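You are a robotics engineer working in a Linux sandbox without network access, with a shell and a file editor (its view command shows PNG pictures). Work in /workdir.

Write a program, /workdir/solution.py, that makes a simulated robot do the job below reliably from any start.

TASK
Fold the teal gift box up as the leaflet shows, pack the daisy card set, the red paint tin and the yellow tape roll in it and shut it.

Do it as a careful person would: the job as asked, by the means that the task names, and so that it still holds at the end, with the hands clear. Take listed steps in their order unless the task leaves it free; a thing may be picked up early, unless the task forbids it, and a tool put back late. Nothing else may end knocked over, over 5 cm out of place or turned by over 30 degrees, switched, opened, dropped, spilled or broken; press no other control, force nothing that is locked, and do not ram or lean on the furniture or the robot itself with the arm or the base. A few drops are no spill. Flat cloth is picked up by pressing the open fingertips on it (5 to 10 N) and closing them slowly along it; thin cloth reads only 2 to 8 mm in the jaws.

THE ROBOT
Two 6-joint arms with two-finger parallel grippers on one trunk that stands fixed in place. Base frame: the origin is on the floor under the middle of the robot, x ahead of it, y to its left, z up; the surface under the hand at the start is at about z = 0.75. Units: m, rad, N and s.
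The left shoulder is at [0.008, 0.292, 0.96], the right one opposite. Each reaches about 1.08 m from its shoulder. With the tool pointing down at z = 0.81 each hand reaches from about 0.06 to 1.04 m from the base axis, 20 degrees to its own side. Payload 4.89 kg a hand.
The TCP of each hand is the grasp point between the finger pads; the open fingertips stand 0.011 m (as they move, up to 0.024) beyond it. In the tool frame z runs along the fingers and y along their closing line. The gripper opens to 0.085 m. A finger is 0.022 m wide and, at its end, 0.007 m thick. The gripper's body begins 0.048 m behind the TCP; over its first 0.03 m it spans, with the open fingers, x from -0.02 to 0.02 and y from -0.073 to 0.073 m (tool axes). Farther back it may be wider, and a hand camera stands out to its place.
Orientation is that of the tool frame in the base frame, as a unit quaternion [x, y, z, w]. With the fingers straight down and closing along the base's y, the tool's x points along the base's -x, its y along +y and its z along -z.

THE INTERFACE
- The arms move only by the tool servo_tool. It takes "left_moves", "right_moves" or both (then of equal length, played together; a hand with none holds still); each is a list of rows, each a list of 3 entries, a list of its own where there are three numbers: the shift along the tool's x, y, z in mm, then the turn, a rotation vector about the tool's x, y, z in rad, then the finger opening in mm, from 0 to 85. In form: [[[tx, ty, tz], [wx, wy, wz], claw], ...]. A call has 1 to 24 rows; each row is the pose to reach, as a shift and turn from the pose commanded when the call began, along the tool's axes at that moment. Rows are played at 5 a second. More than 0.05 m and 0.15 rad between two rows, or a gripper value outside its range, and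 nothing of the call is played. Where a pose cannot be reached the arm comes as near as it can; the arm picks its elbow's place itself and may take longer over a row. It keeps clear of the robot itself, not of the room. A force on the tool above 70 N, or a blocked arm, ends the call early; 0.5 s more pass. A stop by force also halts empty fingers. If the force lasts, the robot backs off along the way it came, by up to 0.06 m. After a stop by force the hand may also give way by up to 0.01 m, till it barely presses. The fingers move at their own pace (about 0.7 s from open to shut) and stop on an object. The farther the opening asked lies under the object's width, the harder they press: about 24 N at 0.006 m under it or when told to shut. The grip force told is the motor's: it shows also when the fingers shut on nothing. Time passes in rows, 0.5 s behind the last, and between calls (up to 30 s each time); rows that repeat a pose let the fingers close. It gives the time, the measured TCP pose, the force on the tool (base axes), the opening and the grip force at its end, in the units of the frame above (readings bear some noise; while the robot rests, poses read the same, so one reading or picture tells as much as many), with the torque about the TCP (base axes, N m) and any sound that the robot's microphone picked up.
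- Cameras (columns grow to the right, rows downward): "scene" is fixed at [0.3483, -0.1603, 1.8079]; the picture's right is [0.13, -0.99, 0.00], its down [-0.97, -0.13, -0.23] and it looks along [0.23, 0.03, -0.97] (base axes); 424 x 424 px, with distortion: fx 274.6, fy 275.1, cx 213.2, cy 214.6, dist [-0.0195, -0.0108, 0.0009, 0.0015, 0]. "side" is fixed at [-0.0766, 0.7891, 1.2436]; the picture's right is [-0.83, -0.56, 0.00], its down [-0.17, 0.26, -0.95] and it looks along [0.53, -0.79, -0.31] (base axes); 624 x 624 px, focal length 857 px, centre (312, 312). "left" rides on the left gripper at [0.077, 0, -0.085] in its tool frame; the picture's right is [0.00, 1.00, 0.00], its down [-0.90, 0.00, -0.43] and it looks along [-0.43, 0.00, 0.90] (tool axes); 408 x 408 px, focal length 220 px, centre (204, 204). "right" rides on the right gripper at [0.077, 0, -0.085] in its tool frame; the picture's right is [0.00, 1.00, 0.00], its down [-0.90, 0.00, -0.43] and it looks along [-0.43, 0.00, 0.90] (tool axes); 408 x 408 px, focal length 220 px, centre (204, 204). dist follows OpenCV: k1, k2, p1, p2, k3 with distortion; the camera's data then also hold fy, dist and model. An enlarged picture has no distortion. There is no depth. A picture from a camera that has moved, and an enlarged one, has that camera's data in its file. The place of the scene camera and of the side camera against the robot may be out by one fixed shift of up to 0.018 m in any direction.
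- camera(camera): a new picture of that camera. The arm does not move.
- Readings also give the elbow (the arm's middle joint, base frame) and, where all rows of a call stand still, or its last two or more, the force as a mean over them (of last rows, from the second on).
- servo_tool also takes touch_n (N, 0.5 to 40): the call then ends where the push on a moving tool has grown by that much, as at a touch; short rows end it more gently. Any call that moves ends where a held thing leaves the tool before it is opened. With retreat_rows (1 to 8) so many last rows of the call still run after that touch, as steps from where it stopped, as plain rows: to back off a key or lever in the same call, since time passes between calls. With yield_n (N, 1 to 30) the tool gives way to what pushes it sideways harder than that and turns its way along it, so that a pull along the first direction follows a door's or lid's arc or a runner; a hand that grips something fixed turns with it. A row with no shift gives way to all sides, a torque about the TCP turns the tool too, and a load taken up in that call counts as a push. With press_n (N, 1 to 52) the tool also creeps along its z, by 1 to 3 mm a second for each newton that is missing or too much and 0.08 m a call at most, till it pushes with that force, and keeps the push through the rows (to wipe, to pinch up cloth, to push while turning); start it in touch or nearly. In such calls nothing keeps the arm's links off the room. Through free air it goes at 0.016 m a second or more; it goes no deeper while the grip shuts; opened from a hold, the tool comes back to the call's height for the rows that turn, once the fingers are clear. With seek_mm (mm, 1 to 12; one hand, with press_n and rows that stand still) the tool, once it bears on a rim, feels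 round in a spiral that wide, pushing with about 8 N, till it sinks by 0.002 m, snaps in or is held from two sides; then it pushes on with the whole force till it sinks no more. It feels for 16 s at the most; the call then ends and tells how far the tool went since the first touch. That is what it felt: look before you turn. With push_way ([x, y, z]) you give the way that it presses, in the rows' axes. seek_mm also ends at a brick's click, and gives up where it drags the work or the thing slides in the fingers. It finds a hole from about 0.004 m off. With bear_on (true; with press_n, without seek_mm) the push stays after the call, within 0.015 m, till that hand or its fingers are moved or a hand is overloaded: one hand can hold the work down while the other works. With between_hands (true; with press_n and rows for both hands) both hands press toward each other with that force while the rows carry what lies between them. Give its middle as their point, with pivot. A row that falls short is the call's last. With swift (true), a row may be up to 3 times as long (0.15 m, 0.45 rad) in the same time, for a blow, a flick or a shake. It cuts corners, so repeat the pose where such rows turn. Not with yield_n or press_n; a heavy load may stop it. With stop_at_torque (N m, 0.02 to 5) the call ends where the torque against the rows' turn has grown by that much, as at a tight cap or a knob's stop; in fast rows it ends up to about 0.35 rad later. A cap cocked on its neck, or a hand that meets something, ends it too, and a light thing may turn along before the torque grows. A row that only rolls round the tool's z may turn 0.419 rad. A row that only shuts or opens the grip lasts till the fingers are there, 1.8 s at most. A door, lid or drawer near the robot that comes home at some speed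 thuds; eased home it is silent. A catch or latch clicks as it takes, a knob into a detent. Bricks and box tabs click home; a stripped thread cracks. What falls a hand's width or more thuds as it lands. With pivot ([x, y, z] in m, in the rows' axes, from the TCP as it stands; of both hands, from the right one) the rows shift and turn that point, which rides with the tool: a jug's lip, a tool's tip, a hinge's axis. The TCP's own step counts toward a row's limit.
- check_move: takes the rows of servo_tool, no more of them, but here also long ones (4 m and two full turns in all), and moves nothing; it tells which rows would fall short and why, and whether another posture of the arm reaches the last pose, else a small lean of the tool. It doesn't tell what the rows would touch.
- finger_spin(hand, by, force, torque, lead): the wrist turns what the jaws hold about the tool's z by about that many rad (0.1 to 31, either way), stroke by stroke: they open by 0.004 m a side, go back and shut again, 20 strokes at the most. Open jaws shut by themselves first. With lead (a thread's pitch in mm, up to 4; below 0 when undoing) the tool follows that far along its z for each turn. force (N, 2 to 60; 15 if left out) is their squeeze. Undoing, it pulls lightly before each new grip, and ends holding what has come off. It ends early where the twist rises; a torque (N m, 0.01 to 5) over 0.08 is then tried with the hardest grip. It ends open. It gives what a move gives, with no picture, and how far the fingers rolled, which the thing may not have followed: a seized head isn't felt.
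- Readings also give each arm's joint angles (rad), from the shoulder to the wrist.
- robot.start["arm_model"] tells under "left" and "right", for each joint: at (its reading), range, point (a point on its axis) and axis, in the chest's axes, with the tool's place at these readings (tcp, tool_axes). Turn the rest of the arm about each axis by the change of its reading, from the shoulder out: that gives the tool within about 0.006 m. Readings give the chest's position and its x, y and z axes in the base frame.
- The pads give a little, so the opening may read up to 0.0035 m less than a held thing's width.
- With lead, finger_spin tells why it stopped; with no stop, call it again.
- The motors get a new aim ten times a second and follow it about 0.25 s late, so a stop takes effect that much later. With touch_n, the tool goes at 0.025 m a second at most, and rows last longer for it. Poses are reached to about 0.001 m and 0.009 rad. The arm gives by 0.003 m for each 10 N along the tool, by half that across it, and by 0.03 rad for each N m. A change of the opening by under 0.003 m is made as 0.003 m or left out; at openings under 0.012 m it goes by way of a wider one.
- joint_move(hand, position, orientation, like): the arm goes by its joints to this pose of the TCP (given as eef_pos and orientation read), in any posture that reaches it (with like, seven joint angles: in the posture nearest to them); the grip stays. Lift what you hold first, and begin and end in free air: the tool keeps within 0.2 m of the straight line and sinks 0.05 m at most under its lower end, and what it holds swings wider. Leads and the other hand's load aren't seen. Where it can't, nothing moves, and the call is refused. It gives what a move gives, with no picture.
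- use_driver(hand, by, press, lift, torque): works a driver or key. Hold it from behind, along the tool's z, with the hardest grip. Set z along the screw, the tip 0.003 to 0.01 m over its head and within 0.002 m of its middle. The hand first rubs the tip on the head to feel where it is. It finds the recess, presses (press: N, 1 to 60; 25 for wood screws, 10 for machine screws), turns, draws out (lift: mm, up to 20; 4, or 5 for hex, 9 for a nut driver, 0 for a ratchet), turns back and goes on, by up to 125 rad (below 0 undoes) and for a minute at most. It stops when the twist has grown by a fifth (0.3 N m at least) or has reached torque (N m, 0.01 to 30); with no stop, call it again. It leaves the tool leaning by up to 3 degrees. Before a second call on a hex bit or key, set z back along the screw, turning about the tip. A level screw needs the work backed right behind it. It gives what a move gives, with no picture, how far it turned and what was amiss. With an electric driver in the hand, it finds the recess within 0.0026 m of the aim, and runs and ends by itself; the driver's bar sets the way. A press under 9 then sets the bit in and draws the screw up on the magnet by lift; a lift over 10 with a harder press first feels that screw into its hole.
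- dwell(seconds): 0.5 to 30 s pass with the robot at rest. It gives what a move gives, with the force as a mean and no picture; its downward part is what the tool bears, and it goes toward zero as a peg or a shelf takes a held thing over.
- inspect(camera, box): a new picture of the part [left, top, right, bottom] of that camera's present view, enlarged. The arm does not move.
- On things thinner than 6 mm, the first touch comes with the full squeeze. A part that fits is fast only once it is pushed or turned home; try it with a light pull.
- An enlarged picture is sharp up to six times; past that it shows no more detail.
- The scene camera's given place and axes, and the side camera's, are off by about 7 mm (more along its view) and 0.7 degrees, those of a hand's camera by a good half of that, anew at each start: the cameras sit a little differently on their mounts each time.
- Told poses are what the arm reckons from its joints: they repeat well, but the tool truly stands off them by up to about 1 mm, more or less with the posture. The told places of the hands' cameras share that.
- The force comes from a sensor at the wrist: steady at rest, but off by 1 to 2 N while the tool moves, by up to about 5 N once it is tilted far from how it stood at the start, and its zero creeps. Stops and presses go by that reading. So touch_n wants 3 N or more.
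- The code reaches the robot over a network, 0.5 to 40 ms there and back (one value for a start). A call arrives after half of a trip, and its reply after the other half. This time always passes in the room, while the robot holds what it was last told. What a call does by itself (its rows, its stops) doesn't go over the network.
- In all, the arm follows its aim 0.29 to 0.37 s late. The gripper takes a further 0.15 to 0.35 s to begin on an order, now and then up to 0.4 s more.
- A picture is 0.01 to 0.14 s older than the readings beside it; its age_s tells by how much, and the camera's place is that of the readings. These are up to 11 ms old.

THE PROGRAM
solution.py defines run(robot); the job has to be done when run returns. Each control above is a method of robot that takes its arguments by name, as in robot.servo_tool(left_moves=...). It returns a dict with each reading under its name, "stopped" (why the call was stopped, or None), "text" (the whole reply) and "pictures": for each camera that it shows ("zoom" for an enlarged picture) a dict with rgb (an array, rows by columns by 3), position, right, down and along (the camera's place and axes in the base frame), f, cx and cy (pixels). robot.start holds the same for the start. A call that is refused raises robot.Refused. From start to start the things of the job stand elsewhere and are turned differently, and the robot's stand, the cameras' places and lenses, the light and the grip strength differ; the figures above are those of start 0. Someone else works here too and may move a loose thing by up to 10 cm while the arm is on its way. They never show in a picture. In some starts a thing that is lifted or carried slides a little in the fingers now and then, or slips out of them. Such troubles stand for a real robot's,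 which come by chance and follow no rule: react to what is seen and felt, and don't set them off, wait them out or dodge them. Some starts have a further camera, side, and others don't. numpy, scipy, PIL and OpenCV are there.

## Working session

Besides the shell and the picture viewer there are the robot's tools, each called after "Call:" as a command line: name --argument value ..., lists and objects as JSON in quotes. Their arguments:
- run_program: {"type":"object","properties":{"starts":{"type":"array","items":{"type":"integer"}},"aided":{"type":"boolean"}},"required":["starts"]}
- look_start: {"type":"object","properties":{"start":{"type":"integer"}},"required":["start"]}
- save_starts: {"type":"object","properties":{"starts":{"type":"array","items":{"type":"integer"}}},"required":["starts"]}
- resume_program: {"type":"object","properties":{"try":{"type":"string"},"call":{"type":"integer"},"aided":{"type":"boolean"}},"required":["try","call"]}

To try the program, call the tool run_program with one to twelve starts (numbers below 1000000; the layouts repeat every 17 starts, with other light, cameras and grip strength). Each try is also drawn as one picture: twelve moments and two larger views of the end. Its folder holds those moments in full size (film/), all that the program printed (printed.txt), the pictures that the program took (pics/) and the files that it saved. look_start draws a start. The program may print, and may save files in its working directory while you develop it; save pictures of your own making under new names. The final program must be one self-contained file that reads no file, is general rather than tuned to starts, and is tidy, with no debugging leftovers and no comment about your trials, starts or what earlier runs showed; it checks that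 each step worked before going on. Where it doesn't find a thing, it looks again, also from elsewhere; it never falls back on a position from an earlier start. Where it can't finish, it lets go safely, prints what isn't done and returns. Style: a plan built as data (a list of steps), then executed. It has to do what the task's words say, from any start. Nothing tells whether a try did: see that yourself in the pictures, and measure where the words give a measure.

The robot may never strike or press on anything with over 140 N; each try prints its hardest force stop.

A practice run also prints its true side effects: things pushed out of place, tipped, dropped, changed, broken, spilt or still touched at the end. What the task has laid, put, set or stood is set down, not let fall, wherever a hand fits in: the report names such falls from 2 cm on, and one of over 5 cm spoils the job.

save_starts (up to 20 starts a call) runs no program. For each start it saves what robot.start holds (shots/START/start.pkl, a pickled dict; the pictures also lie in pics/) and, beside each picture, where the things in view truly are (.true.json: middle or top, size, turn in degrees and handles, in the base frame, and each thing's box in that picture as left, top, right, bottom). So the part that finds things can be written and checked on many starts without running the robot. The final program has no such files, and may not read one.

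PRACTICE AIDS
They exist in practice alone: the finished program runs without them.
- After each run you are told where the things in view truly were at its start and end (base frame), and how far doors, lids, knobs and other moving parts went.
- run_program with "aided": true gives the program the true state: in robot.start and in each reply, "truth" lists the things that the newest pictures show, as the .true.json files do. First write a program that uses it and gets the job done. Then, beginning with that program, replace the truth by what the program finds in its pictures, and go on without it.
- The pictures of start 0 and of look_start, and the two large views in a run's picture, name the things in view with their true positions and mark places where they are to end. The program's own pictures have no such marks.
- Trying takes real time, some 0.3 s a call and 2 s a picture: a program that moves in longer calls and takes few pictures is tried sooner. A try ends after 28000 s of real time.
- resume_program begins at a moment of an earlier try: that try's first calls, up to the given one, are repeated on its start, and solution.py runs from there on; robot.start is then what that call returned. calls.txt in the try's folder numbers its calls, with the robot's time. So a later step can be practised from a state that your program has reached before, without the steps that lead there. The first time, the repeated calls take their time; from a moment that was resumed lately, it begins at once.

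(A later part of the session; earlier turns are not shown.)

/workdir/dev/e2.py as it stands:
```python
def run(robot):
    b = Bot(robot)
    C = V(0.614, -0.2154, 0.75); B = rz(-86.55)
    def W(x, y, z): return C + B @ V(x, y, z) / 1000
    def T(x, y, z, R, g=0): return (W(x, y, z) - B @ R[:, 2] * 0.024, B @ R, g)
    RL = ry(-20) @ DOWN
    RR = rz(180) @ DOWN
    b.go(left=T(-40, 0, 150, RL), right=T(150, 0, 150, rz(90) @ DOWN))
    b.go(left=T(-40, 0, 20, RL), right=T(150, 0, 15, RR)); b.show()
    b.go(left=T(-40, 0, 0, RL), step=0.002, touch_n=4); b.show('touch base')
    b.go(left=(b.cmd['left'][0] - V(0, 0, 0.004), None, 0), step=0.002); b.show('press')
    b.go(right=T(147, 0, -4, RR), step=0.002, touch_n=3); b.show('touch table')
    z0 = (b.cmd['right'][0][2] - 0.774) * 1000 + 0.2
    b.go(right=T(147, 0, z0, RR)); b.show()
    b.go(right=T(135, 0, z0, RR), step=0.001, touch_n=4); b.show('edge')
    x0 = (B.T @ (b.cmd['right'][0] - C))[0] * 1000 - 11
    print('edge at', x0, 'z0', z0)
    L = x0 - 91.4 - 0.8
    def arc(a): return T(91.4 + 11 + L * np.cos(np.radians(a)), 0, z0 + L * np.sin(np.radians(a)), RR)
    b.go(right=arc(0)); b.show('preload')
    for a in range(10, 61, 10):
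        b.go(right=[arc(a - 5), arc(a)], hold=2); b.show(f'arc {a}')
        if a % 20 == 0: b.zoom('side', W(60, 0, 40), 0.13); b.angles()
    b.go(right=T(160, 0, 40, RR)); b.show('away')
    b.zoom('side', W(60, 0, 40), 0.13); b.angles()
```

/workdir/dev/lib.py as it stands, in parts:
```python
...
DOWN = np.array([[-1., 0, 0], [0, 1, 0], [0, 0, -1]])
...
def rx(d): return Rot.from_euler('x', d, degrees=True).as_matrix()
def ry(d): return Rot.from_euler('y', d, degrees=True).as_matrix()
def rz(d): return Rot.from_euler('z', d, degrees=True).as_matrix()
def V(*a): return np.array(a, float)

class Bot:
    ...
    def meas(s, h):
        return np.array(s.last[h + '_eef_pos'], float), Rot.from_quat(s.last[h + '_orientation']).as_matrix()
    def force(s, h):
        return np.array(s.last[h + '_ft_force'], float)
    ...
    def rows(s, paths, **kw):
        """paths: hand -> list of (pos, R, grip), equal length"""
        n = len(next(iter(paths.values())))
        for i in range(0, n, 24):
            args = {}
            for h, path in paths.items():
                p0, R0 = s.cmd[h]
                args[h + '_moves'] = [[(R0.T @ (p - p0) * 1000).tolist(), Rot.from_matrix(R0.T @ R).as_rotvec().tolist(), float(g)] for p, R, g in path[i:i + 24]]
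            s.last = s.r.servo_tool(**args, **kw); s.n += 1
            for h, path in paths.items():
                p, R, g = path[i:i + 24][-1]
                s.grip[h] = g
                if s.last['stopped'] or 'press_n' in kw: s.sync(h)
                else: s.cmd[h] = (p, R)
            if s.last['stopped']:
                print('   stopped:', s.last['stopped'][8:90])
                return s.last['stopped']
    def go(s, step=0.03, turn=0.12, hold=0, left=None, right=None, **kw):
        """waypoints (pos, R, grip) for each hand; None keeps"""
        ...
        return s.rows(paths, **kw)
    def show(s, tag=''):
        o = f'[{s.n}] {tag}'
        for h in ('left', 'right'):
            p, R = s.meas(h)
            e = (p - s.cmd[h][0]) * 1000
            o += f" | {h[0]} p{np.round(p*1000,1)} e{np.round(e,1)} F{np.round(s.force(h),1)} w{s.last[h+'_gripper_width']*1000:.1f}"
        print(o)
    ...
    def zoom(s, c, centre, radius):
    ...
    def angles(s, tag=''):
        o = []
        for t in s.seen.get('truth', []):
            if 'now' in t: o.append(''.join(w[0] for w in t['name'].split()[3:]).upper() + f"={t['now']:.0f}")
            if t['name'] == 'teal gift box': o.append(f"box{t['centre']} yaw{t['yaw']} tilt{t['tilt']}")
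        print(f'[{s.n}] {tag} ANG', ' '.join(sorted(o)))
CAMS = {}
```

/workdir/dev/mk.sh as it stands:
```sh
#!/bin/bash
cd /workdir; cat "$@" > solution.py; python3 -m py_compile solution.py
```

Call:
run_program --starts '[9]' --aided true

```text
start 9: the program ran to its end; ended at 27 s after 19 calls; force stops 0; side effects: gift box is still touched; picture: runs/004_start9/film.png
truly, at the start (base frame, m): teal gift box middle [0.614, -0.215, 0.751], turned -87.0 degrees; daisy card set middle [0.406, -0.076, 0.759], turned -8.0 degrees; teal gift box inside top [0.616, -0.215, 0.753], turned -87.0 degrees; red paint tin middle [0.681, 0.016, 0.76], turned 17.0 degrees; yellow tape roll middle [0.62, -0.418, 0.759], turned 82.0 degrees; teal gift box right front ear middle [0.531, -0.331, 0.751], turned to 0.0 degrees (shut 90.0, open 0.0); teal gift box right side middle [0.621, -0.326, 0.751], turned to 0.0 degrees (shut 90.0, open 0.0); teal gift box right back ear middle [0.708, -0.32, 0.751], turned to 0.0 degrees (shut 90.0, open 0.0); teal gift box front wall middle [0.526, -0.221, 0.751], turned to -0.0 degrees (shut 90.0, open 0.0); teal gift box wall top middle [0.504, -0.222, 0.751], turned to -0.0 degrees (shut 90.0, open 0.0); teal gift box inner wall middle [0.482, -0.223, 0.751], turned to 0.0 degrees (shut 90.0, open 0.0); teal gift box left side middle [0.607, -0.105, 0.751], turned to 0.0 degrees (shut 90.0, open 0.0); teal gift box left front ear middle [0.518, -0.111, 0.751], turned to 0.0 degrees (shut 90.0, open 0.0); leaflet middle [0.84, -0.6, 0.883], turned -101.0 degrees; teal gift box left back ear middle [0.695, -0.1, 0.751], turned to 0.0 degrees (shut 90.0, open 0.0); teal gift box back wall middle [0.702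, -0.21, 0.751], turned to -0.0 degrees (shut 90.0, open 0.0)
truly, at the end (base frame, m): teal gift box middle [0.614, -0.209, 0.751], turned -87.0 degrees; daisy card set middle [0.406, -0.076, 0.759], turned -8.0 degrees; teal gift box inside top [0.616, -0.209, 0.753], turned -87.0 degrees; red paint tin middle [0.681, 0.016, 0.76], turned 17.0 degrees; yellow tape roll middle [0.62, -0.418, 0.759], turned 82.0 degrees; teal gift box left side middle [0.609, -0.099, 0.752], turned to 0.0 degrees (shut 90.0, open 0.0); teal gift box right side middle [0.62, -0.32, 0.752], turned to 0.3 degrees (shut 90.0, open 0.0); teal gift box front wall middle [0.526, -0.214, 0.752], turned to 0.0 degrees (shut 90.0, open 0.0); teal gift box back wall middle [0.703, -0.205, 0.751], turned to 0.0 degrees (shut 90.0, open 0.0); teal gift box left front ear middle [0.52, -0.104, 0.752], turned to 0.0 degrees (shut 90.0, open 0.0); teal gift box left back ear middle [0.696, -0.095, 0.752], turned to 0.0 degrees (shut 90.0, open 0.0); teal gift box right back ear middle [0.708, -0.315, 0.752], turned to 0.0 degrees (shut 90.0, open 0.0); teal gift box wall top middle [0.504, -0.215, 0.752], turned to -0.0 degrees (shut 90.0, open 0.0); teal gift box right front ear middle [0.531, -0.324, 0.752], turned to 0.0 degrees (shut 90.0, open 0.0); teal gift box inner wall middle [0.482, -0.216, 0.752], turned to -0.0 degrees (shut 90.0, open 0.0); teal gift box lid middle [0.785, -0.2, 0.752], turned to 0.0 degrees (shut 90.0, open 0.0)
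truly, parts that move: teal gift box right front ear turns from 90 (shut) to 0 (open) degrees: 0 at the start, 0 to 0 on the way, 0 at the end; teal gift box right side turns from 90 (shut) to 0 (open) degrees: 0 at the start, 0 to 0.3 on the way, 0.3 at the end; teal gift box right back ear turns from 90 (shut) to 0 (open) degrees: 0 at the start, 0 to 0 on the way, 0 at the end; teal gift box front wall turns from 90 (shut) to 0 (open) degrees: -0 at the start, -0 to -0 on the way, 0 at the end; teal gift box wall top turns from 90 (shut) to 0 (open) degrees: -0 at the start, -0 to -0 on the way, -0 at the end; teal gift box inner wall turns from 90 (shut) to 0 (open) degrees: 0 at the start, 0 to 0 on the way, -0 at the end; teal gift box left side turns from 90 (shut) to 0 (open) degrees: 0 at the start, 0 to 0 on the way, 0 at the end; teal gift box left front ear turns from 90 (shut) to 0 (open) degrees: 0 at the start, 0 to 0 on the way, 0 at the end
): the force on the tool changed by as much as was asked; the c
[3] touch base | l p[ 610.5 -167.   779.3] e[0. 0. 0.] F[0.6 0.  2.4] w0.0 | r p[ 623.1 -365.2  789.2] e[ 0.1 -0.1  0.2] F[-0.5 -0.4  0.6] w0.0
[4] press | l p[ 610.5 -167.   779. ] e[0.  0.  3.7] F[-0.8  1.   9. ] w0.0 | r p[ 623.  -365.1  789.4] e[-0.   0.   0.4] F[-0.7 -0.5  0.6] w0.0
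   stopped: in row 10 (right hand): the force on the tool changed by as much as was asked; the
[5] touch table | l p[ 610.5 -166.9  779.3] e[0.  0.1 4. ] F[0.8 0.  2.4] w0.0 | r p[ 622.5 -362.9  773.7] e[0. 0. 0.] F[0.2 0.  1.7] w0.0
[6]  | l p[ 610.5 -166.9  779.3] e[0.  0.1 4. ] F[0.7 0.2 2.3] w0.0 | r p[ 623.1 -362.   773.8] e[ 0.3  0.1 -0.1] F[ 0.  -0.2  1. ] w0.0
[7] edge | l p[ 610.5 -166.9  779.3] e[0.  0.1 4. ] F[0.6 0.3 1.8] w0.0 | r p[ 622.7 -349.9  774.2] e[0.6 0.3 0.3] F[-0.2 -1.2  0.6] w0.0
edge at 123.99999999999994 z0 -0.09999999999996695
[8] preload | l p[ 610.5 -166.9  779.3] e[0.  0.1 4. ] F[0.6 0.8 2.2] w0.0 | r p[ 622.8 -349.3  774.2] e[0.7 0.1 0.3] F[-0.4 -1.1  0.8] w0.0
[9] arc 10 | l p[ 610.5 -166.9  779.3] e[0.  0.1 4. ] F[0.5 0.4 2.1] w0.0 | r p[ 622.8 -349.3  779.1] e[ 0.8 -0.4 -0.3] F[ 0.5  0.  -0.3] w0.0
[10] arc 20 | l p[ 610.5 -166.9  779.3] e[0.  0.1 4. ] F[0.6 0.1 2. ] w0.0 | r p[ 622.5 -347.   785. ] e[0.5 0.4 0.2] F[ 0.1 -0.3 -0.1] w0.0
[11]  ANG BW=0 FW=0 IW=-0 L=-0 LBE=0 LFE=0 LS=0 RBE=0 RFE=0 RS=0 WT=-0 box[0.614, -0.209, 0.751] yaw-87.0 tilt0
[12] arc 30 | l p[ 610.5 -166.9  779.3] e[0.  0.1 4. ] F[0.5 0.4 2.2] w0.0 | r p[ 622.3 -344.8  789.3] e[ 0.5  0.3 -0.5] F[-0.4  0.1 -0.3] w0.0
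[13] arc 40 | l p[ 610.5 -166.9  779.3] e[0.  0.1 4. ] F[0.6 0.3 2. ] w0.0 | r p[ 622.6 -341.9  794.2] e[ 1.   0.  -0.1] F[0.2 0.2 0.1] w0.0
[14]  ANG BW=0 FW=0 IW=-0 L=-0 LBE=0 LFE=0 LS=0 RBE=0 RFE=0 RS=0 WT=-0 box[0.614, -0.209, 0.751] yaw-87.0 tilt0
[15] arc 50 | l p[ 610.5 -166.9  779.3] e[0.  0.1 4. ] F[0.5 0.2 1.9] w0.0 | r p[ 621.6 -338.4  798.5] e[ 0.2 -0.4  0.2] F[ 0.4 -0.4 -0.1] w0.0
[16] arc 60 | l p[ 610.5 -166.9  779.3] e[0.  0.1 4. ] F[0.7 0.2 2.3] w0.0 | r p[ 621.4 -333.2  801.4] e[ 0.3  0.3 -0. ] F[ 0.1 -0.2 -0.3] w0.0
[17]  ANG BW=0 FW=0 IW=-0 L=-0 LBE=0 LFE=0 LS=0 RBE=0 RFE=0 RS=0 WT=-0 box[0.614, -0.209, 0.751] yaw-87.0 tilt0
[18] away | l p[ 610.6 -166.9  779.3] e[0.1 0.1 4. ] F[0.7 0.6 2.6] w0.0 | r p[ 623.9 -375.4  814. ] e[ 0.3 -0.3 -0. ] F[-0.5  1.   0.1] w0.0
[19]  ANG BW=0 FW=0 IW=-0 L=0 LBE=0 LFE=0 LS=0 RBE=0 RFE=0 RS=0 WT=-0 box[0.614, -0.209, 0.751] yaw-87.0 tilt0
```

```bash
cd /workdir && python3 - <<'EOF'
s=open('dev/e2.py').read()
s=s.replace("b.go(left=(b.cmd['left'][0] - V(0, 0, 0.004), None, 0), step=0.002); b.show('press')","b.go(left=(None, None, 0), hold=5, press_n=20, bear_on=True, push_way=(RL.T @ V(0,0,-1)).tolist()); b.show('press'); print(b.last['text'][-200:])")
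open('dev/e2.py','w').write(s)
EOF
dev/mk.sh dev/lib.py dev/e2.py
```

```text
(no output)
```

Call:
run_program --starts '[9]' --aided true

```text
start 9: the program ran to its end; ended at 26 s after 19 calls; force stops 0; side effects: gift box is still touched; picture: runs/005_start9/film.png
truly, at the start (base frame, m): teal gift box middle [0.614, -0.215, 0.751], turned -87.0 degrees; daisy card set middle [0.406, -0.076, 0.759], turned -8.0 degrees; teal gift box inside top [0.616, -0.215, 0.753], turned -87.0 degrees; red paint tin middle [0.681, 0.016, 0.76], turned 17.0 degrees; yellow tape roll middle [0.62, -0.418, 0.759], turned 82.0 degrees; teal gift box right front ear middle [0.531, -0.331, 0.751], turned to 0.0 degrees (shut 90.0, open 0.0); teal gift box right side middle [0.621, -0.326, 0.751], turned to 0.0 degrees (shut 90.0, open 0.0); teal gift box right back ear middle [0.708, -0.32, 0.751], turned to 0.0 degrees (shut 90.0, open 0.0); teal gift box front wall middle [0.526, -0.221, 0.751], turned to -0.0 degrees (shut 90.0, open 0.0); teal gift box wall top middle [0.504, -0.222, 0.751], turned to -0.0 degrees (shut 90.0, open 0.0); teal gift box inner wall middle [0.482, -0.223, 0.751], turned to 0.0 degrees (shut 90.0, open 0.0); teal gift box left side middle [0.607, -0.105, 0.751], turned to 0.0 degrees (shut 90.0, open 0.0); teal gift box left front ear middle [0.518, -0.111, 0.751], turned to 0.0 degrees (shut 90.0, open 0.0); leaflet middle [0.84, -0.6, 0.883], turned -101.0 degrees; teal gift box left back ear middle [0.695, -0.1, 0.751], turned to 0.0 degrees (shut 90.0, open 0.0); teal gift box back wall middle [0.702, -0.21, 0.751], turned to -0.0 degrees (shut 90.0, open 0.0)
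truly, at the end (base frame, m): teal gift box middle [0.614, -0.216, 0.751], turned -87.0 degrees; daisy card set middle [0.406, -0.076, 0.759], turned -8.0 degrees; teal gift box inside top [0.616, -0.216, 0.753], turned -87.0 degrees; red paint tin middle [0.681, 0.016, 0.76], turned 17.0 degrees; yellow tape roll middle [0.62, -0.418, 0.759], turned 82.0 degrees; teal gift box left side middle [0.608, -0.105, 0.751], turned to 0.0 degrees (shut 90.0, open 0.0); teal gift box right side middle [0.621, -0.326, 0.752], turned to 0.0 degrees (shut 90.0, open 0.0); teal gift box front wall middle [0.526, -0.221, 0.752], turned to 0.0 degrees (shut 90.0, open 0.0); teal gift box back wall middle [0.703, -0.211, 0.751], turned to 0.0 degrees (shut 90.0, open 0.0); teal gift box left back ear middle [0.695, -0.101, 0.751], turned to 0.0 degrees (shut 90.0, open 0.0); teal gift box left front ear middle [0.519, -0.111, 0.752], turned to 0.0 degrees (shut 90.0, open 0.0); teal gift box right back ear middle [0.708, -0.321, 0.751], turned to 0.0 degrees (shut 90.0, open 0.0); teal gift box right front ear middle [0.532, -0.331, 0.752], turned to 0.0 degrees (shut 90.0, open 0.0); teal gift box wall top middle [0.504, -0.222, 0.752], turned to -0.0 degrees (shut 90.0, open 0.0); teal gift box inner wall middle [0.482, -0.223, 0.752], turned to -0.0 degrees (shut 90.0, open 0.0); teal gift box lid middle [0.785, -0.206, 0.752], turned to -0.0 degrees (shut 90.0, open 0.0)
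truly, parts that move: teal gift box right front ear turns from 90 (shut) to 0 (open) degrees: 0 at the start, 0 to 0 on the way, 0 at the end; teal gift box right side turns from 90 (shut) to 0 (open) degrees: 0 at the start, 0 to 0 on the way, 0 at the end; teal gift box right back ear turns from 90 (shut) to 0 (open) degrees: 0 at the start, 0 to 0 on the way, 0 at the end; teal gift box front wall turns from 90 (shut) to 0 (open) degrees: -0 at the start, -0 to -0 on the way, 0 at the end; teal gift box wall top turns from 90 (shut) to 0 (open) degrees: -0 at the start, -0 to -0 on the way, -0 at the end; teal gift box inner wall turns from 90 (shut) to 0 (open) degrees: 0 at the start, 0 to 0 on the way, -0 at the end; teal gift box left side turns from 90 (shut) to 0 (open) degrees: 0 at the start, 0 to 0 on the way, 0 at the end; teal gift box left front ear turns from 90 (shut) to 0 (open) degrees: 0 at the start, 0 to 0 on the way, 0 at the end
.4409, 1.3339]
left joints allow a turn about the tool's z of: [2.094, -3.84]
chest position: [-0.0005, 0.0001, 0.9599]
chest axes: [[1.0, 0.0, 0.0005], [0.0, 1.0, -0.0002], [-0.0005, 0.0002, 1.0]]
   stopped: in row 10 (right hand): the force on the tool changed by as much as was asked; the
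[5] touch table | l p[ 610.6 -167.   778.8] e[0.1 0.  0. ] F[-3.5  2.9 20.7] w0.0 | r p[ 622.2 -362.6  773.8] e[0. 0. 0.] F[0.6 0.1 1.2] w0.0
[6]  | l p[ 610.6 -167.1  778.8] e[ 0.1 -0.1  0. ] F[-3.7  2.5 20.7] w0.0 | r p[ 623.6 -362.   774. ] e[0.8 0.1 0. ] F[0.  0.2 0.7] w0.0
   stopped: in row 3 (right hand): the force on the tool changed by as much as was asked; the 
[7] edge | l p[ 610.7 -167.1  778.8] e[ 0.2 -0.1  0. ] F[-3.3  2.9 20.7] w0.0 | r p[ 622.9 -361.2  774.1] e[0. 0. 0.] F[0.3 0.2 0.6] w0.0
edge at 135.07134524378156 z0 2.2037927038809357e-14
[8] preload | l p[ 610.7 -167.1  778.8] e[ 0.2 -0.1  0. ] F[-3.7  2.5 20.7] w0.0 | r p[ 622.8 -360.3  773.7] e[ 0.1  0.1 -0.3] F[ 0.1 -0.1  2.6] w0.0
[9] arc 10 | l p[ 610.7 -167.1  778.8] e[ 0.2 -0.1  0. ] F[-3.5  2.8 20.6] w0.0 | r p[ 623.  -360.1  781.1] e[ 0.3 -0.3 -0.3] F[ 0.   0.7 -0.1] w0.0
[10] arc 20 | l p[ 610.8 -167.1  778.8] e[ 0.3 -0.1  0. ] F[-3.4  2.5 20.6] w0.0 | r p[ 623.1 -358.2  788.5] e[ 0.5 -0.4 -0.2] F[-0.2  0.   0. ] w0.0
[11]  ANG BW=0 FW=0 IW=-0 L=-0 LBE=0 LFE=0 LS=0 RBE=0 RFE=0 RS=0 WT=-0 box[0.614, -0.216, 0.751] yaw-87.0 tilt0
[12] arc 30 | l p[ 610.8 -167.1  778.8] e[ 0.3 -0.1  0. ] F[-3.2  2.3 20.5] w0.0 | r p[ 622.3 -354.5  795.3] e[-0.1  0.2 -0.1] F[-0.3  0.   0.1] w0.0
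[13] arc 40 | l p[ 610.8 -167.2  778.8] e[ 0.3 -0.2  0. ] F[-3.   2.4 20.6] w0.0 | r p[ 622.7 -350.6  801.6] e[ 0.6 -0.2  0. ] F[ 0.  -0.1 -0.1] w0.0
[14]  ANG BW=0 FW=0 IW=-0 L=-0 LBE=0 LFE=0 LS=0 RBE=0 RFE=0 RS=0 WT=-0 box[0.614, -0.216, 0.751] yaw-87.0 tilt0
[15] arc 50 | l p[ 610.9 -167.2  778.8] e[ 0.4 -0.2  0. ] F[-3.   2.3 20.3] w0.0 | r p[ 622.3 -345.2  806.4] e[ 0.5 -0.1 -0.4] F[ 0.4 -0.3  0.4] w0.0
[16] arc 60 | l p[ 610.9 -167.2  778.8] e[ 0.4 -0.2  0. ] F[-2.9  2.2 20.2] w0.0 | r p[ 622.1 -339.   811.2] e[0.6 0.  0.1] F[ 0.  -0.3  0. ] w0.0
[17]  ANG BW=0 FW=0 IW=-0 L=-0 LBE=0 LFE=0 LS=0 RBE=0 RFE=0 RS=0 WT=-0 box[0.614, -0.216, 0.751] yaw-87.0 tilt0
[18] away | l p[ 610.9 -167.2  778.8] e[ 0.4 -0.2  0. ] F[-2.8  2.8 20.7] w0.0 | r p[ 624.2 -375.3  814. ] e[ 0.6 -0.2 -0. ] F[ 0.4 -0.3  0.6] w0.0
[19]  ANG BW=0 FW=0 IW=-0 L=-0 LBE=0 LFE=0 LS=0 RBE=0 RFE=0 RS=0 WT=-0 box[0.614, -0.216, 0.751] yaw-87.0 tilt0
```

```bash
cd /workdir && python3 - <<'EOF'
s=open('dev/e2.py').read()
s=s.replace("* 1000 + 0.2","* 1000 + 1.2").replace("; print(b.last['text'][-200:])","")
open('dev/e2.py','w').write(s)
s=open('dev/lib.py').read()
a=s.index("    def show"); e=s.index("    def cam")
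s=s[:a]+'''    def show(s, tag='', hands='lr'):
        o = f'[{s.n}] {tag}'
        for h in ('left', 'right'):
            if h[0] not in hands: continue
            p, R = s.meas(h)
            C, B = getattr(s, 'frame', (np.zeros(3), np.eye(3)))
            f = lambda v: ','.join(f'{x:.1f}' for x in v)
            o += f" |{h[0]} {f(B.T @ (p + R[:, 2] * 0.024 - C) * 1000)} F {f(B.T @ s.force(h))}"
            if s.last[h + '_gripper_width'] > 0.0005: o += f" w{s.last[h+'_gripper_width']*1000:.1f}"
        print(o)
'''+s[e:]
s=s.replace("s.last['stopped'][8:90]","s.last['stopped'][8:70]")
open('dev/lib.py','w').write(s)
s=open('dev/e2.py').read()
s=s.replace("    def W(x","    b.frame = (C, B)\n    def W(x")
open('dev/e2.py','w').write(s)
EOF
dev/mk.sh dev/lib.py dev/e2.py
```

```text
(no output)
```

Call:
run_program --starts '[9]' --aided true

```text
start 9: the program ran to its end; ended at 27 s after 19 calls; force stops 0; side effects: gift box is still touched; picture: runs/006_start9/film.png
truly, at the start (base frame, m): teal gift box middle [0.614, -0.215, 0.751], turned -87.0 degrees; daisy card set middle [0.406, -0.076, 0.759], turned -8.0 degrees; teal gift box inside top [0.616, -0.215, 0.753], turned -87.0 degrees; red paint tin middle [0.681, 0.016, 0.76], turned 17.0 degrees; yellow tape roll middle [0.62, -0.418, 0.759], turned 82.0 degrees; teal gift box right front ear middle [0.531, -0.331, 0.751], turned to 0.0 degrees (shut 90.0, open 0.0); teal gift box right side middle [0.621, -0.326, 0.751], turned to 0.0 degrees (shut 90.0, open 0.0); teal gift box right back ear middle [0.708, -0.32, 0.751], turned to 0.0 degrees (shut 90.0, open 0.0); teal gift box front wall middle [0.526, -0.221, 0.751], turned to -0.0 degrees (shut 90.0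, open 0.0); teal gift box wall top middle [0.504, -0.222, 0.751], turned to -0.0 degrees (shut 90.0, open 0.0); teal gift box inner wall middle [0.482, -0.223, 0.751], turned to 0.0 degrees (shut 90.0, open 0.0); teal gift box left side middle [0.607, -0.105, 0.751], turned to 0.0 degrees (shut 90.0, open 0.0); teal gift box left front ear middle [0.518, -0.111, 0.751], turned to 0.0 degrees (shut 90.0, open 0.0); leaflet middle [0.84, -0.6, 0.883], turned -101.0 degrees; teal gift box left back ear middle [0.695, -0.1, 0.751], turned to 0.0 degrees (shut 90.0, open 0.0); teal gift box back wall middle [0.702, -0.21, 0.751], turned to -0.0 degrees (shut 90.0, open 0.0)
truly, at the end (base frame, m): teal gift box middle [0.614, -0.216, 0.751], turned -87.0 degrees; daisy card set middle [0.406, -0.076, 0.759], turned -8.0 degrees; teal gift box inside top [0.616, -0.216, 0.753], turned -87.0 degrees; red paint tin middle [0.681, 0.016, 0.76], turned 17.0 degrees; yellow tape roll middle [0.62, -0.418, 0.759], turned 82.0 degrees; teal gift box left side middle [0.608, -0.105, 0.751], turned to 0.0 degrees (shut 90.0, open 0.0); teal gift box right side middle [0.621, -0.326, 0.752], turned to 1.3 degrees (shut 90.0, open 0.0); teal gift box back wall middle [0.702, -0.21, 0.751], turned to 0.0 degrees (shut 90.0, open 0.0); teal gift box front wall middle [0.526, -0.221, 0.752], turned to 0.0 degrees (shut 90.0, open 0.0); teal gift box left back ear middle [0.695, -0.1, 0.751], turned to 0.0 degrees (shut 90.0, open 0.0); teal gift box left front ear middle [0.519, -0.111, 0.752], turned to 0.0 degrees (shut 90.0, open 0.0); teal gift box right back ear middle [0.708, -0.321, 0.752], turned to 0.0 degrees (shut 90.0, open 0.0); teal gift box right front ear middle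 [0.532, -0.331, 0.752], turned to 0.0 degrees (shut 90.0, open 0.0); teal gift box wall top middle [0.504, -0.222, 0.752], turned to -0.0 degrees (shut 90.0, open 0.0); teal gift box inner wall middle [0.482, -0.223, 0.752], turned to -0.0 degrees (shut 90.0, open 0.0); teal gift box lid middle [0.785, -0.206, 0.751], turned to -0.0 degrees (shut 90.0, open 0.0)
truly, parts that move: teal gift box right front ear turns from 90 (shut) to 0 (open) degrees: 0 at the start, 0 to 0 on the way, 0 at the end; teal gift box right side turns from 90 (shut) to 0 (open) degrees: 0 at the start, 0 to 1.3 on the way, 1.3 at the end; teal gift box right back ear turns from 90 (shut) to 0 (open) degrees: 0 at the start, 0 to 0 on the way, 0 at the end; teal gift box front wall turns from 90 (shut) to 0 (open) degrees: -0 at the start, -0 to -0 on the way, 0 at the end; teal gift box wall top turns from 90 (shut) to 0 (open) degrees: -0 at the start, -0 to -0 on the way, -0 at the end; teal gift box inner wall turns from 90 (shut) to 0 (open) degrees: 0 at the start, 0 to 0 on the way, -0 at the end; teal gift box left side turns from 90 (shut) to 0 (open) degrees: 0 at the start, 0 to 0 on the way, 0 at the end; teal gift box left front ear turns from 90 (shut) to 0 (open) degrees: 0 at the start, 0 to 0 on the way, 0 at the end
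[2]  |l -39.9,-0.1,20.0 F 0.1,0.4,1.1 |r 149.9,0.0,14.6 F -0.1,-0.5,0.5
   stopped: in row 10 (left hand): the force on the tool changed by as muc
[3] touch base |l -40.1,-0.4,6.8 F 0.1,0.7,2.2 |r 149.9,0.1,14.8 F 0.1,-0.6,0.1
[4] press |l -40.1,-0.4,6.3 F -2.6,-3.4,19.1 |r 149.8,-0.1,15.1 F 0.1,-0.6,0.4
   stopped: in row 10 (right hand): the force on the tool changed by as mu
[5] touch table |l -40.0,-0.3,6.3 F -2.7,-2.9,19.0 |r 147.8,-0.3,-0.2 F -0.1,-0.1,1.1
[6]  |l -40.0,-0.3,6.3 F -2.4,-3.3,18.9 |r 146.8,0.7,0.7 F 0.6,0.2,0.7
   stopped: in row 10 (right hand): the force on the tool changed by as mu
[7] edge |l -40.0,-0.2,6.3 F -2.3,-3.3,18.7 |r 140.4,0.3,0.7 F 1.1,0.6,1.7
edge at 129.36362214839016 z0 1.000000000000022
[8] preload |l -40.0,-0.2,6.3 F -2.5,-3.1,19.0 |r 140.4,-0.1,1.0 F 3.5,-0.4,0.4
[9] arc 10 |l -40.0,-0.2,6.3 F -2.4,-3.0,18.9 |r 138.8,-0.2,7.8 F 0.1,-0.5,-0.2
[10] arc 20 |l -40.0,-0.2,6.3 F -2.3,-2.7,18.7 |r 137.1,-0.5,14.5 F 0.1,-0.2,-0.3
[11]  ANG BW=0 FW=0 IW=-0 L=-0 LBE=0 LFE=0 LS=0 RBE=0 RFE=0 RS=1 WT=-0 box[0.614, -0.216, 0.751] yaw-87.0 tilt0
[12] arc 30 |l -40.0,-0.1,6.3 F -2.2,-2.8,18.7 |r 134.7,-0.3,19.8 F -0.2,-0.1,-0.1
[13] arc 40 |l -39.9,-0.1,6.3 F -2.1,-2.6,18.6 |r 130.9,-0.1,25.4 F -0.4,0.2,-0.2
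[14]  ANG BW=0 FW=0 IW=-0 L=-0 LBE=0 LFE=0 LS=0 RBE=0 RFE=0 RS=1 WT=-0 box[0.614, -0.216, 0.751] yaw-87.0 tilt0
[15] arc 50 |l -39.9,-0.1,6.3 F -2.0,-2.5,18.6 |r 126.5,-0.1,29.7 F 0.2,-0.0,-0.3
[16] arc 60 |l -39.9,-0.0,6.3 F -2.2,-2.6,18.8 |r 121.1,-0.1,33.4 F -0.5,0.1,-0.3
[17]  ANG BW=0 FW=0 IW=-0 L=-0 LBE=0 LFE=0 LS=0 RBE=0 RFE=0 RS=1 WT=-0 box[0.614, -0.216, 0.751] yaw-87.0 tilt0
[18] away |l -39.9,0.0,6.3 F -2.0,-1.7,20.3 |r 160.2,-0.9,40.4 F -0.7,-0.6,0.0
[19]  ANG BW=0 FW=0 IW=-0 L=-0 LBE=0 LFE=0 LS=0 RBE=0 RFE=0 RS=1 WT=-0 box[0.614, -0.216, 0.751] yaw-87.0 tilt0
```

```bash
cd /workdir && python3 - <<'EOF'
s=open('dev/e2.py').read()
s=s.replace("L = x0 - 91.4 - 0.8","L = x0 - 91.4 - 2.8")
a=s.index("    for a in range(10, 61"); e=s.index("    b.go(right=T(160")
s=s[:a]+'''    for a in [2,4,6,8,11,15,20,30,40,50,60]:
        b.go(right=[arc(a)], hold=2, step=0.002); b.show(f'arc {a}','r')
        if a in (4,11,30,60): b.zoom('side', W(60, 0, 40), 0.13); b.angles()
'''+s[e:]
open('dev/e2.py','w').write(s)
EOF
dev/mk.sh dev/lib.py dev/e2.py
```

```text
(no output)
```

Call:
run_program --starts '[9]' --aided true

```text
start 9: the program ran to its end; ended at 35 s after 25 calls; force stops 0; side effects: gift box is still touched; picture: runs/007_start9/film.png
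truly, at the start (base frame, m): teal gift box middle [0.614, -0.215, 0.751], turned -87.0 degrees; daisy card set middle [0.406, -0.076, 0.759], turned -8.0 degrees; teal gift box inside top [0.616, -0.215, 0.753], turned -87.0 degrees; red paint tin middle [0.681, 0.016, 0.76], turned 17.0 degrees; yellow tape roll middle [0.62, -0.418, 0.759], turned 82.0 degrees; teal gift box right front ear middle [0.531, -0.331, 0.751], turned to 0.0 degrees (shut 90.0, open 0.0); teal gift box right side middle [0.621, -0.326, 0.751], turned to 0.0 degrees (shut 90.0, open 0.0); teal gift box right back ear middle [0.708, -0.32, 0.751], turned to 0.0 degrees (shut 90.0, open 0.0); teal gift box front wall middle [0.526, -0.221, 0.751], turned to -0.0 degrees (shut 90.0, open 0.0); teal gift box wall top middle [0.504, -0.222, 0.751], turned to -0.0 degrees (shut 90.0, open 0.0); teal gift box inner wall middle [0.482, -0.223, 0.751], turned to 0.0 degrees (shut 90.0, open 0.0); teal gift box left side middle [0.607, -0.105, 0.751], turned to 0.0 degrees (shut 90.0, open 0.0); teal gift box left front ear middle [0.518, -0.111, 0.751], turned to 0.0 degrees (shut 90.0, open 0.0); leaflet middle [0.84, -0.6, 0.883], turned -101.0 degrees; teal gift box left back ear middle [0.695, -0.1, 0.751], turned to 0.0 degrees (shut 90.0, open 0.0); teal gift box back wall middle [0.702, -0.21, 0.751], turned to -0.0 degrees (shut 90.0, open 0.0)
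truly, at the end (base frame, m): teal gift box middle [0.614, -0.215, 0.751], turned -87.0 degrees; daisy card set middle [0.406, -0.076, 0.759], turned -8.0 degrees; teal gift box inside top [0.616, -0.215, 0.753], turned -87.0 degrees; red paint tin middle [0.681, 0.016, 0.76], turned 17.0 degrees; yellow tape roll middle [0.62, -0.418, 0.759], turned 82.0 degrees; teal gift box left side middle [0.608, -0.105, 0.751], turned to 0.0 degrees (shut 90.0, open 0.0); teal gift box right side middle [0.621, -0.326, 0.752], turned to 1.2 degrees (shut 90.0, open 0.0); teal gift box front wall middle [0.526, -0.221, 0.752], turned to 0.0 degrees (shut 90.0, open 0.0); teal gift box back wall middle [0.703, -0.21, 0.751], turned to 0.0 degrees (shut 90.0, open 0.0); teal gift box left back ear middle [0.695, -0.1, 0.751], turned to 0.0 degrees (shut 90.0, open 0.0); teal gift box left front ear middle [0.519, -0.11, 0.752], turned to -0.0 degrees (shut 90.0, open 0.0); teal gift box right back ear middle [0.708, -0.321, 0.752], turned to 0.0 degrees (shut 90.0, open 0.0); teal gift box right front ear middle [0.532, -0.331, 0.752], turned to 0.0 degrees (shut 90.0, open 0.0); teal gift box wall top middle [0.504, -0.222, 0.752], turned to -0.0 degrees (shut 90.0, open 0.0); teal gift box inner wall middle [0.482, -0.223, 0.752], turned to -0.0 degrees (shut 90.0, open 0.0); teal gift box lid middle [0.785, -0.206, 0.752], turned to -0.0 degrees (shut 90.0, open 0.0)
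truly, parts that move: teal gift box right front ear turns from 90 (shut) to 0 (open) degrees: 0 at the start, 0 to 0 on the way, 0 at the end; teal gift box right side turns from 90 (shut) to 0 (open) degrees: 0 at the start, 0 to 4 on the way, 1.2 at the end; teal gift box right back ear turns from 90 (shut) to 0 (open) degrees: 0 at the start, 0 to 0 on the way, 0 at the end; teal gift box front wall turns from 90 (shut) to 0 (open) degrees: -0 at the start, -0 to -0 on the way, 0 at the end; teal gift box wall top turns from 90 (shut) to 0 (open) degrees: -0 at the start, -0 to -0 on the way, -0 at the end; teal gift box inner wall turns from 90 (shut) to 0 (open) degrees: 0 at the start, 0 to 0 on the way, -0 at the end; teal gift box left side turns from 90 (shut) to 0 (open) degrees: 0 at the start, 0 to 0 on the way, 0 at the end; teal gift box left front ear turns from 90 (shut) to 0 (open) degrees: 0 at the start, 0 to 0 on the way, -0 at the end
[2]  |l -39.9,-0.1,20.0 F 0.1,0.4,1.1 |r 149.9,0.0,14.6 F -0.1,-0.5,0.5
   stopped: in row 10 (left hand): the force on the tool changed by as muc
[3] touch base |l -40.1,-0.4,6.8 F 0.1,0.7,2.2 |r 149.9,0.1,14.8 F 0.1,-0.6,0.1
[4] press |l -40.1,-0.4,6.3 F -2.6,-3.4,19.1 |r 149.8,-0.1,15.1 F 0.1,-0.6,0.4
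   stopped: in row 10 (right hand): the force on the tool changed by as mu
[5] touch table |l -40.0,-0.3,6.3 F -2.7,-2.9,19.0 |r 147.8,-0.3,-0.2 F -0.1,-0.1,1.1
[6]  |l -40.0,-0.3,6.3 F -2.4,-3.3,18.9 |r 146.8,0.7,0.7 F 0.6,0.2,0.7
   stopped: in row 10 (right hand): the force on the tool changed by as mu
[7] edge |l -40.0,-0.2,6.3 F -2.3,-3.3,18.7 |r 140.4,0.3,0.7 F 1.1,0.6,1.7
edge at 129.36362214839016 z0 1.000000000000022
[8] preload |l -40.0,-0.2,6.3 F -2.9,-3.1,19.0 |r 140.3,-0.1,1.1 F 8.9,0.3,0.4
[9] arc 2 |r 140.2,-0.2,2.4 F 8.6,0.8,-0.1
[10] arc 4 |r 140.0,0.0,3.6 F 6.8,1.4,-0.7
[11]  ANG BW=0 FW=0 IW=-0 LBE=0 LFE=0 LS=0 RBE=0 RFE=0 RLW=-0 RS=4 WT=-0 box[0.614, -0.215, 0.751] yaw-87.0 tilt0
[12] arc 6 |r 137.2,0.1,5.1 F 0.1,-0.7,-0.1
[13] arc 8 |r 137.2,-0.3,6.2 F -0.9,-0.9,-0.4
[14] arc 11 |r 136.9,-0.8,7.8 F -0.2,0.2,-0.1
[15]  ANG BW=0 FW=0 IW=-0 L=-0 LBE=0 LFE=0 LS=0 RBE=0 RFE=0 RS=1 WT=-0 box[0.614, -0.215, 0.751] yaw-87.0 tilt0
[16] arc 15 |r 136.5,0.1,10.5 F -0.4,-0.1,0.1
[17] arc 20 |r 135.2,0.0,12.9 F 0.4,0.5,0.1
[18] arc 30 |r 132.7,0.2,18.7 F -0.1,0.4,0.3
[19]  ANG BW=0 FW=0 IW=-0 L=-0 LBE=0 LFE=0 LS=0 RBE=0 RFE=0 RS=1 WT=-0 box[0.614, -0.215, 0.751] yaw-87.0 tilt0
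[20] arc 40 |r 129.3,0.1,23.8 F 0.6,0.1,-0.6
[21] arc 50 |r 125.1,0.0,28.2 F -0.1,-0.3,-0.3
[22] arc 60 |r 119.9,-0.2,31.8 F 0.8,0.1,-0.1
[23]  ANG BW=0 FW=0 IW=-0 L=-0 LBE=0 LFE=-0 LS=0 RBE=0 RFE=0 RS=1 WT=-0 box[0.614, -0.215, 0.751] yaw-87.0 tilt0
[24] away |l -40.0,0.1,6.3 F -2.1,-1.6,20.6 |r 160.2,-0.4,39.9 F -0.7,-0.4,-0.5
[25]  ANG BW=0 FW=0 IW=-0 L=-0 LBE=0 LFE=-0 LS=0 RBE=0 RFE=0 RS=1 WT=-0 box[0.614, -0.215, 0.751] yaw-87.0 tilt0
```

```bash
cd /workdir && cat > dev/e3.py <<'EOF'
def run(robot):
    b = Bot(robot)
    C = V(0.614, -0.2154, 0.75); B = rz(-86.55)
    b.frame = (C, B)
    def W(x, y, z): return C + B @ V(x, y, z) / 1000
    def T(x, y, z, R, g=0): return (W(x, y, z) - B @ R[:, 2] * 0.024, B @ R, g)
    RL = ry(-25) @ DOWN
    RR = ry(5) @ rz(90) @ DOWN
    sg = np.sign(RR[0, 1])
    def P(x, y, z, R=RR): return (W(x, y, z) - B @ R @ V(0, sg * 0.04265, 0.011), B @ R, 85)
    b.go(left=T(-60, 0, 150, RL), right=P(136, 0, 150))
    b.go(left=T(-60, 0, 20, RL), right=P(136, 0, 15)); b.show()
    b.go(left=T(-60, 0, 0, RL), step=0.002, touch_n=4)
    b.go(left=(None, None, 0), hold=5, press_n=20, bear_on=True, push_way=(RL.T @ V(0,0,-1)).tolist()); b.show('press')
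    def pad():
        p, R = b.meas('right'); return B.T @ (p + R @ V(0, sg * 0.04265, 0.011) - C) * 1000
    def sh(t): print(f'[{b.n}]', t, np.round(pad(), 1), np.round(B.T @ b.force('right'), 1), b.last['right_gripper_width'])
    b.go(right=P(136, 0, -4), step=0.002, touch_n=3); sh('touch table')
    z0 = pad()[2] + 0.8
    b.go(right=P(136, 0, z0)); sh('')
    b.go(right=P(125, 0, z0), step=0.001, touch_n=4); sh('edge')
    L = pad()[0] - 91.4 - 2.5
    def arc(a): return P(91.4 + L * np.cos(np.radians(a)), 0, z0 + L * np.sin(np.radians(a)))
    b.go(right=arc(0)); sh('preload')
    for a in [2,4,6,8,11,15,20,30,40,50,60]:
        b.go(right=[arc(a)], hold=2, step=0.002); sh(f'arc {a}')
        if a in (4,11,30,60): b.zoom('side', W(60, 0, 40), 0.13); b.angles()
    b.go(right=P(140, 0, 45)); sh('away')
    b.zoom('side', W(60, 0, 40), 0.13); b.angles()
EOF
sed -i "s/o.append(''.join(w\[0\] for w in t\['name'\].split()\[3:\]).upper() + f\"={t\['now'\]:.0f}\")/o += [''.join(w[0] for w in t['name'].split()[3:]).upper() + f\"={t['now']:.0f}\"] * (abs(t['now']) > 0.5)/" dev/lib.py; grep -n "now" dev/lib.py
dev/mk.sh dev/lib.py dev/e3.py
```

```text
95:            if 'now' in t: o += [''.join(w[0] for w in t['name'].split()[3:]).upper() + f"={t['now']:.0f}"] * (abs(t['now']) > 0.5)
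```

Call:
run_program --starts '[9]' --aided true

```text
start 9: the program ran to its end; ended at 33 s after 25 calls; force stops 0; side effects: gift box is still touched; picture: runs/008_start9/film.png
truly, at the start (base frame, m): teal gift box middle [0.614, -0.215, 0.751], turned -87.0 degrees; daisy card set middle [0.406, -0.076, 0.759], turned -8.0 degrees; teal gift box inside top [0.616, -0.215, 0.753], turned -87.0 degrees; red paint tin middle [0.681, 0.016, 0.76], turned 17.0 degrees; yellow tape roll middle [0.62, -0.418, 0.759], turned 82.0 degrees; teal gift box right front ear middle [0.531, -0.331, 0.751], turned to 0.0 degrees (shut 90.0, open 0.0); teal gift box right side middle [0.621, -0.326, 0.751], turned to 0.0 degrees (shut 90.0, open 0.0); teal gift box right back ear middle [0.708, -0.32, 0.751], turned to 0.0 degrees (shut 90.0, open 0.0); teal gift box front wall middle [0.526, -0.221, 0.751], turned to -0.0 degrees (shut 90.0, open 0.0); teal gift box wall top middle [0.504, -0.222, 0.751], turned to -0.0 degrees (shut 90.0, open 0.0); teal gift box inner wall middle [0.482, -0.223, 0.751], turned to 0.0 degrees (shut 90.0, open 0.0); teal gift box left side middle [0.607, -0.105, 0.751], turned to 0.0 degrees (shut 90.0, open 0.0); teal gift box left front ear middle [0.518, -0.111, 0.751], turned to 0.0 degrees (shut 90.0, open 0.0); leaflet middle [0.84, -0.6, 0.883], turned -101.0 degrees; teal gift box left back ear middle [0.695, -0.1, 0.751], turned to 0.0 degrees (shut 90.0, open 0.0); teal gift box back wall middle [0.702, -0.21, 0.751], turned to -0.0 degrees (shut 90.0, open 0.0)
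truly, at the end (base frame, m): teal gift box middle [0.614, -0.216, 0.751], turned -87.0 degrees; daisy card set middle [0.406, -0.076, 0.759], turned -8.0 degrees; teal gift box inside top [0.616, -0.216, 0.753], turned -87.0 degrees; red paint tin middle [0.681, 0.016, 0.76], turned 17.0 degrees; yellow tape roll middle [0.62, -0.418, 0.759], turned 82.0 degrees; teal gift box left side middle [0.608, -0.105, 0.751], turned to 0.0 degrees (shut 90.0, open 0.0); teal gift box right side middle [0.621, -0.326, 0.751], turned to -0.0 degrees (shut 90.0, open 0.0); teal gift box left back ear middle [0.695, -0.1, 0.751], turned to 0.0 degrees (shut 90.0, open 0.0); teal gift box left front ear middle [0.519, -0.111, 0.752], turned to 0.0 degrees (shut 90.0, open 0.0); teal gift box right back ear middle [0.708, -0.321, 0.752], turned to 0.0 degrees (shut 90.0, open 0.0); teal gift box right front ear middle [0.532, -0.331, 0.752], turned to 0.0 degrees (shut 90.0, open 0.0); teal gift box front wall middle [0.526, -0.221, 0.752], turned to 0.0 degrees (shut 90.0, open 0.0); teal gift box back wall middle [0.703, -0.211, 0.751], turned to 0.0 degrees (shut 90.0, open 0.0); teal gift box wall top middle [0.504, -0.222, 0.752], turned to -0.0 degrees (shut 90.0, open 0.0); teal gift box inner wall middle [0.482, -0.223, 0.752], turned to -0.0 degrees (shut 90.0, open 0.0); teal gift box left lid wing middle [0.782, -0.105, 0.751], turned to 0.0 degrees (shut 90.0, open 0.0)
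truly, parts that move: teal gift box right front ear turns from 90 (shut) to 0 (open) degrees: 0 at the start, 0 to 0 on the way, 0 at the end; teal gift box right side turns from 90 (shut) to 0 (open) degrees: 0 at the start, 0 to 0 on the way, -0 at the end; teal gift box right back ear turns from 90 (shut) to 0 (open) degrees: 0 at the start, 0 to 0 on the way, 0 at the end; teal gift box front wall turns from 90 (shut) to 0 (open) degrees: -0 at the start, -0 to -0 on the way, 0 at the end; teal gift box wall top turns from 90 (shut) to 0 (open) degrees: -0 at the start, -0 to -0 on the way, -0 at the end; teal gift box inner wall turns from 90 (shut) to 0 (open) degrees: 0 at the start, 0 to 0 on the way, -0 at the end; teal gift box left side turns from 90 (shut) to 0 (open) degrees: 0 at the start, 0 to 0 on the way, 0 at the end; teal gift box left front ear turns from 90 (shut) to 0 (open) degrees: 0 at the start, 0 to 0 on the way, 0 at the end
[2]  |l -59.5,-0.5,20.0 F 0.2,0.6,1.0 |r 92.2,0.4,6.1 F -0.3,-0.3,0.9 w85.3
   stopped: in row 9 (left hand): the force on the tool changed by as much
[4] press |l -59.4,-0.5,7.1 F -1.9,-3.3,19.4 |r 92.3,0.0,6.4 F -0.0,-0.2,0.3 w85.3
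   stopped: in row 10 (right hand): the force on the tool changed by as mu
[5] touch table [135.8  -0.1  -0.1] [0.  0.  0.9] 0.0853
[6]  [136.2   0.5   0.6] [ 0.1 -0.   0.4] 0.0853
   stopped: in row 11 (right hand): the force on the tool changed by as mu
[7] edge [128.    0.3   2.4] [-0.3  0.6  2.8] 0.0853
[8] preload [127.1   0.6   2.3] [4.1 0.8 6.6] 0.0856
[9] arc 2 [126.6   0.3   2.3] [ 2.9 -0.2  5. ] 0.0853
[10] arc 4 [126.4   0.3   2.6] [ 1.9 -0.   3.7] 0.0853
[11]  ANG box[0.614, -0.216, 0.751] yaw-87.0 tilt0
[12] arc 6 [125.5  -0.4   3. ] [0.3 0.3 0.6] 0.0853
[13] arc 8 [125.5  -0.6   4.4] [ 0.4  0.2 -0.1] 0.0853
[14] arc 11 [124.8   0.4   5.6] [ 0.5 -0.6  0. ] 0.0853
[15]  ANG box[0.614, -0.216, 0.751] yaw-87.0 tilt0
[16] arc 15 [124.8  -0.3   8.4] [0.  0.5 0.4] 0.0853
[17] arc 20 [123.6  -0.2  10.7] [ 0.3 -0.4 -0.4] 0.0853
[18] arc 30 [121.3  -0.2  16.6] [ 0.6  0.1 -0.1] 0.0853
[19]  ANG box[0.614, -0.216, 0.751] yaw-87.0 tilt0
[20] arc 40 [117.6   0.4  21.5] [-0.1  0.1 -0.3] 0.0853
[21] arc 50 [113.5  -0.   25.1] [ 0.6 -0.3 -0.2] 0.0853
[22] arc 60 [108.    0.2  29.2] [ 0.2 -0.   0.5] 0.0853
[23]  ANG box[0.614, -0.216, 0.751] yaw-87.0 tilt0
[24] away [139.6  -0.2  43.9] [-0.4 -0.9  0. ] 0.0853
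[25]  ANG box[0.614, -0.216, 0.751] yaw-87.0 tilt0
```

```bash
cd /workdir && cat > dev/e4.py <<'EOF'
def run(robot):
    b = Bot(robot)
    def zoomh(h, pt, rad):
        p = b.cam(h); CAMS[h] = p; b.zoom(h, pt, rad)
    b.go(left=(V(0.5, 0.1, 0.95), DOWN, 85), right=(V(0.5, -0.2, 1.0), DOWN, 85))
    R = rx(64.5) @ rz(90) @ DOWN
    # camera looks level along +y
    cam = lambda p: p - R @ V(0.077, 0, -0.085)
    b.go(right=(cam(V(0.5, -0.2, 1.0)), R, 85)); b.show()
    p = b.cam('right'); CAMS['right'] = p; print(p['along'], p['position'])
    b.zoom('right', V(0.5, 0.1, 1.02), 0.12)
    b.go(left=(V(0.5, 0.1, 0.95), rz(90) @ DOWN, 85)); b.zoom('right', V(0.5, 0.1, 1.02), 0.12)
    b.zoom('right', V(0.5-0.04, 0.1, 0.955), 0.04)
    b.go(left=(V(0.5, 0.1, 0.95), rz(90) @ DOWN, 0), hold=5); b.zoom('right', V(0.5, 0.1, 1.02), 0.12)
    b.zoom('right', V(0.5, 0.1, 0.945), 0.04)
    b.go(left=(V(0.5, 0.1, 0.95), DOWN, 0), hold=5); b.zoom('right', V(0.5, 0.1, 0.945), 0.04)
    b.go(right=(V(0.5, -0.3, 1.05), DOWN, 85))
    P = V(0.52, 0.2, 0.75)
    for name, R, g in [('y%d' % a, ry(a) @ DOWN, 0) for a in (0, 10, 20, 30, 45, 55)] + [('x%d' % a, rx(-a) @ DOWN, 0) for a in (10, 20, 30, 40)] + [('ox%d' % a, rx(-a) @ DOWN, 85) for a in (0, 10, 20, 30, 40)]:
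        off = V(0, 0, 0.024) if g == 0 else V(0, 0.04265, 0.011)
        b.go(left=(P + V(0, 0, 0.02) - R @ off, R, g), hold=2)
        b.go(left=(P - V(0, 0, 0.005) - R @ off, R, g), step=0.002, touch_n=3)
        p, Rm = b.meas('left')
        print(name, 'ref z %.1f' % ((p + Rm @ off - P)[2] * 1000), 'Fz %.1f' % b.force('left')[2], np.round(Rm[2], 3))
        b.go(left=(P + V(0, 0, 0.03) - R @ off, R, g))
EOF
sed -i "/print('   stopped:'/s/^\( *\)print/\1if 'as much as was asked' not in s.last['stopped']: print/" dev/lib.py
dev/mk.sh dev/lib.py dev/e4.py
```

```text
(no output)
```

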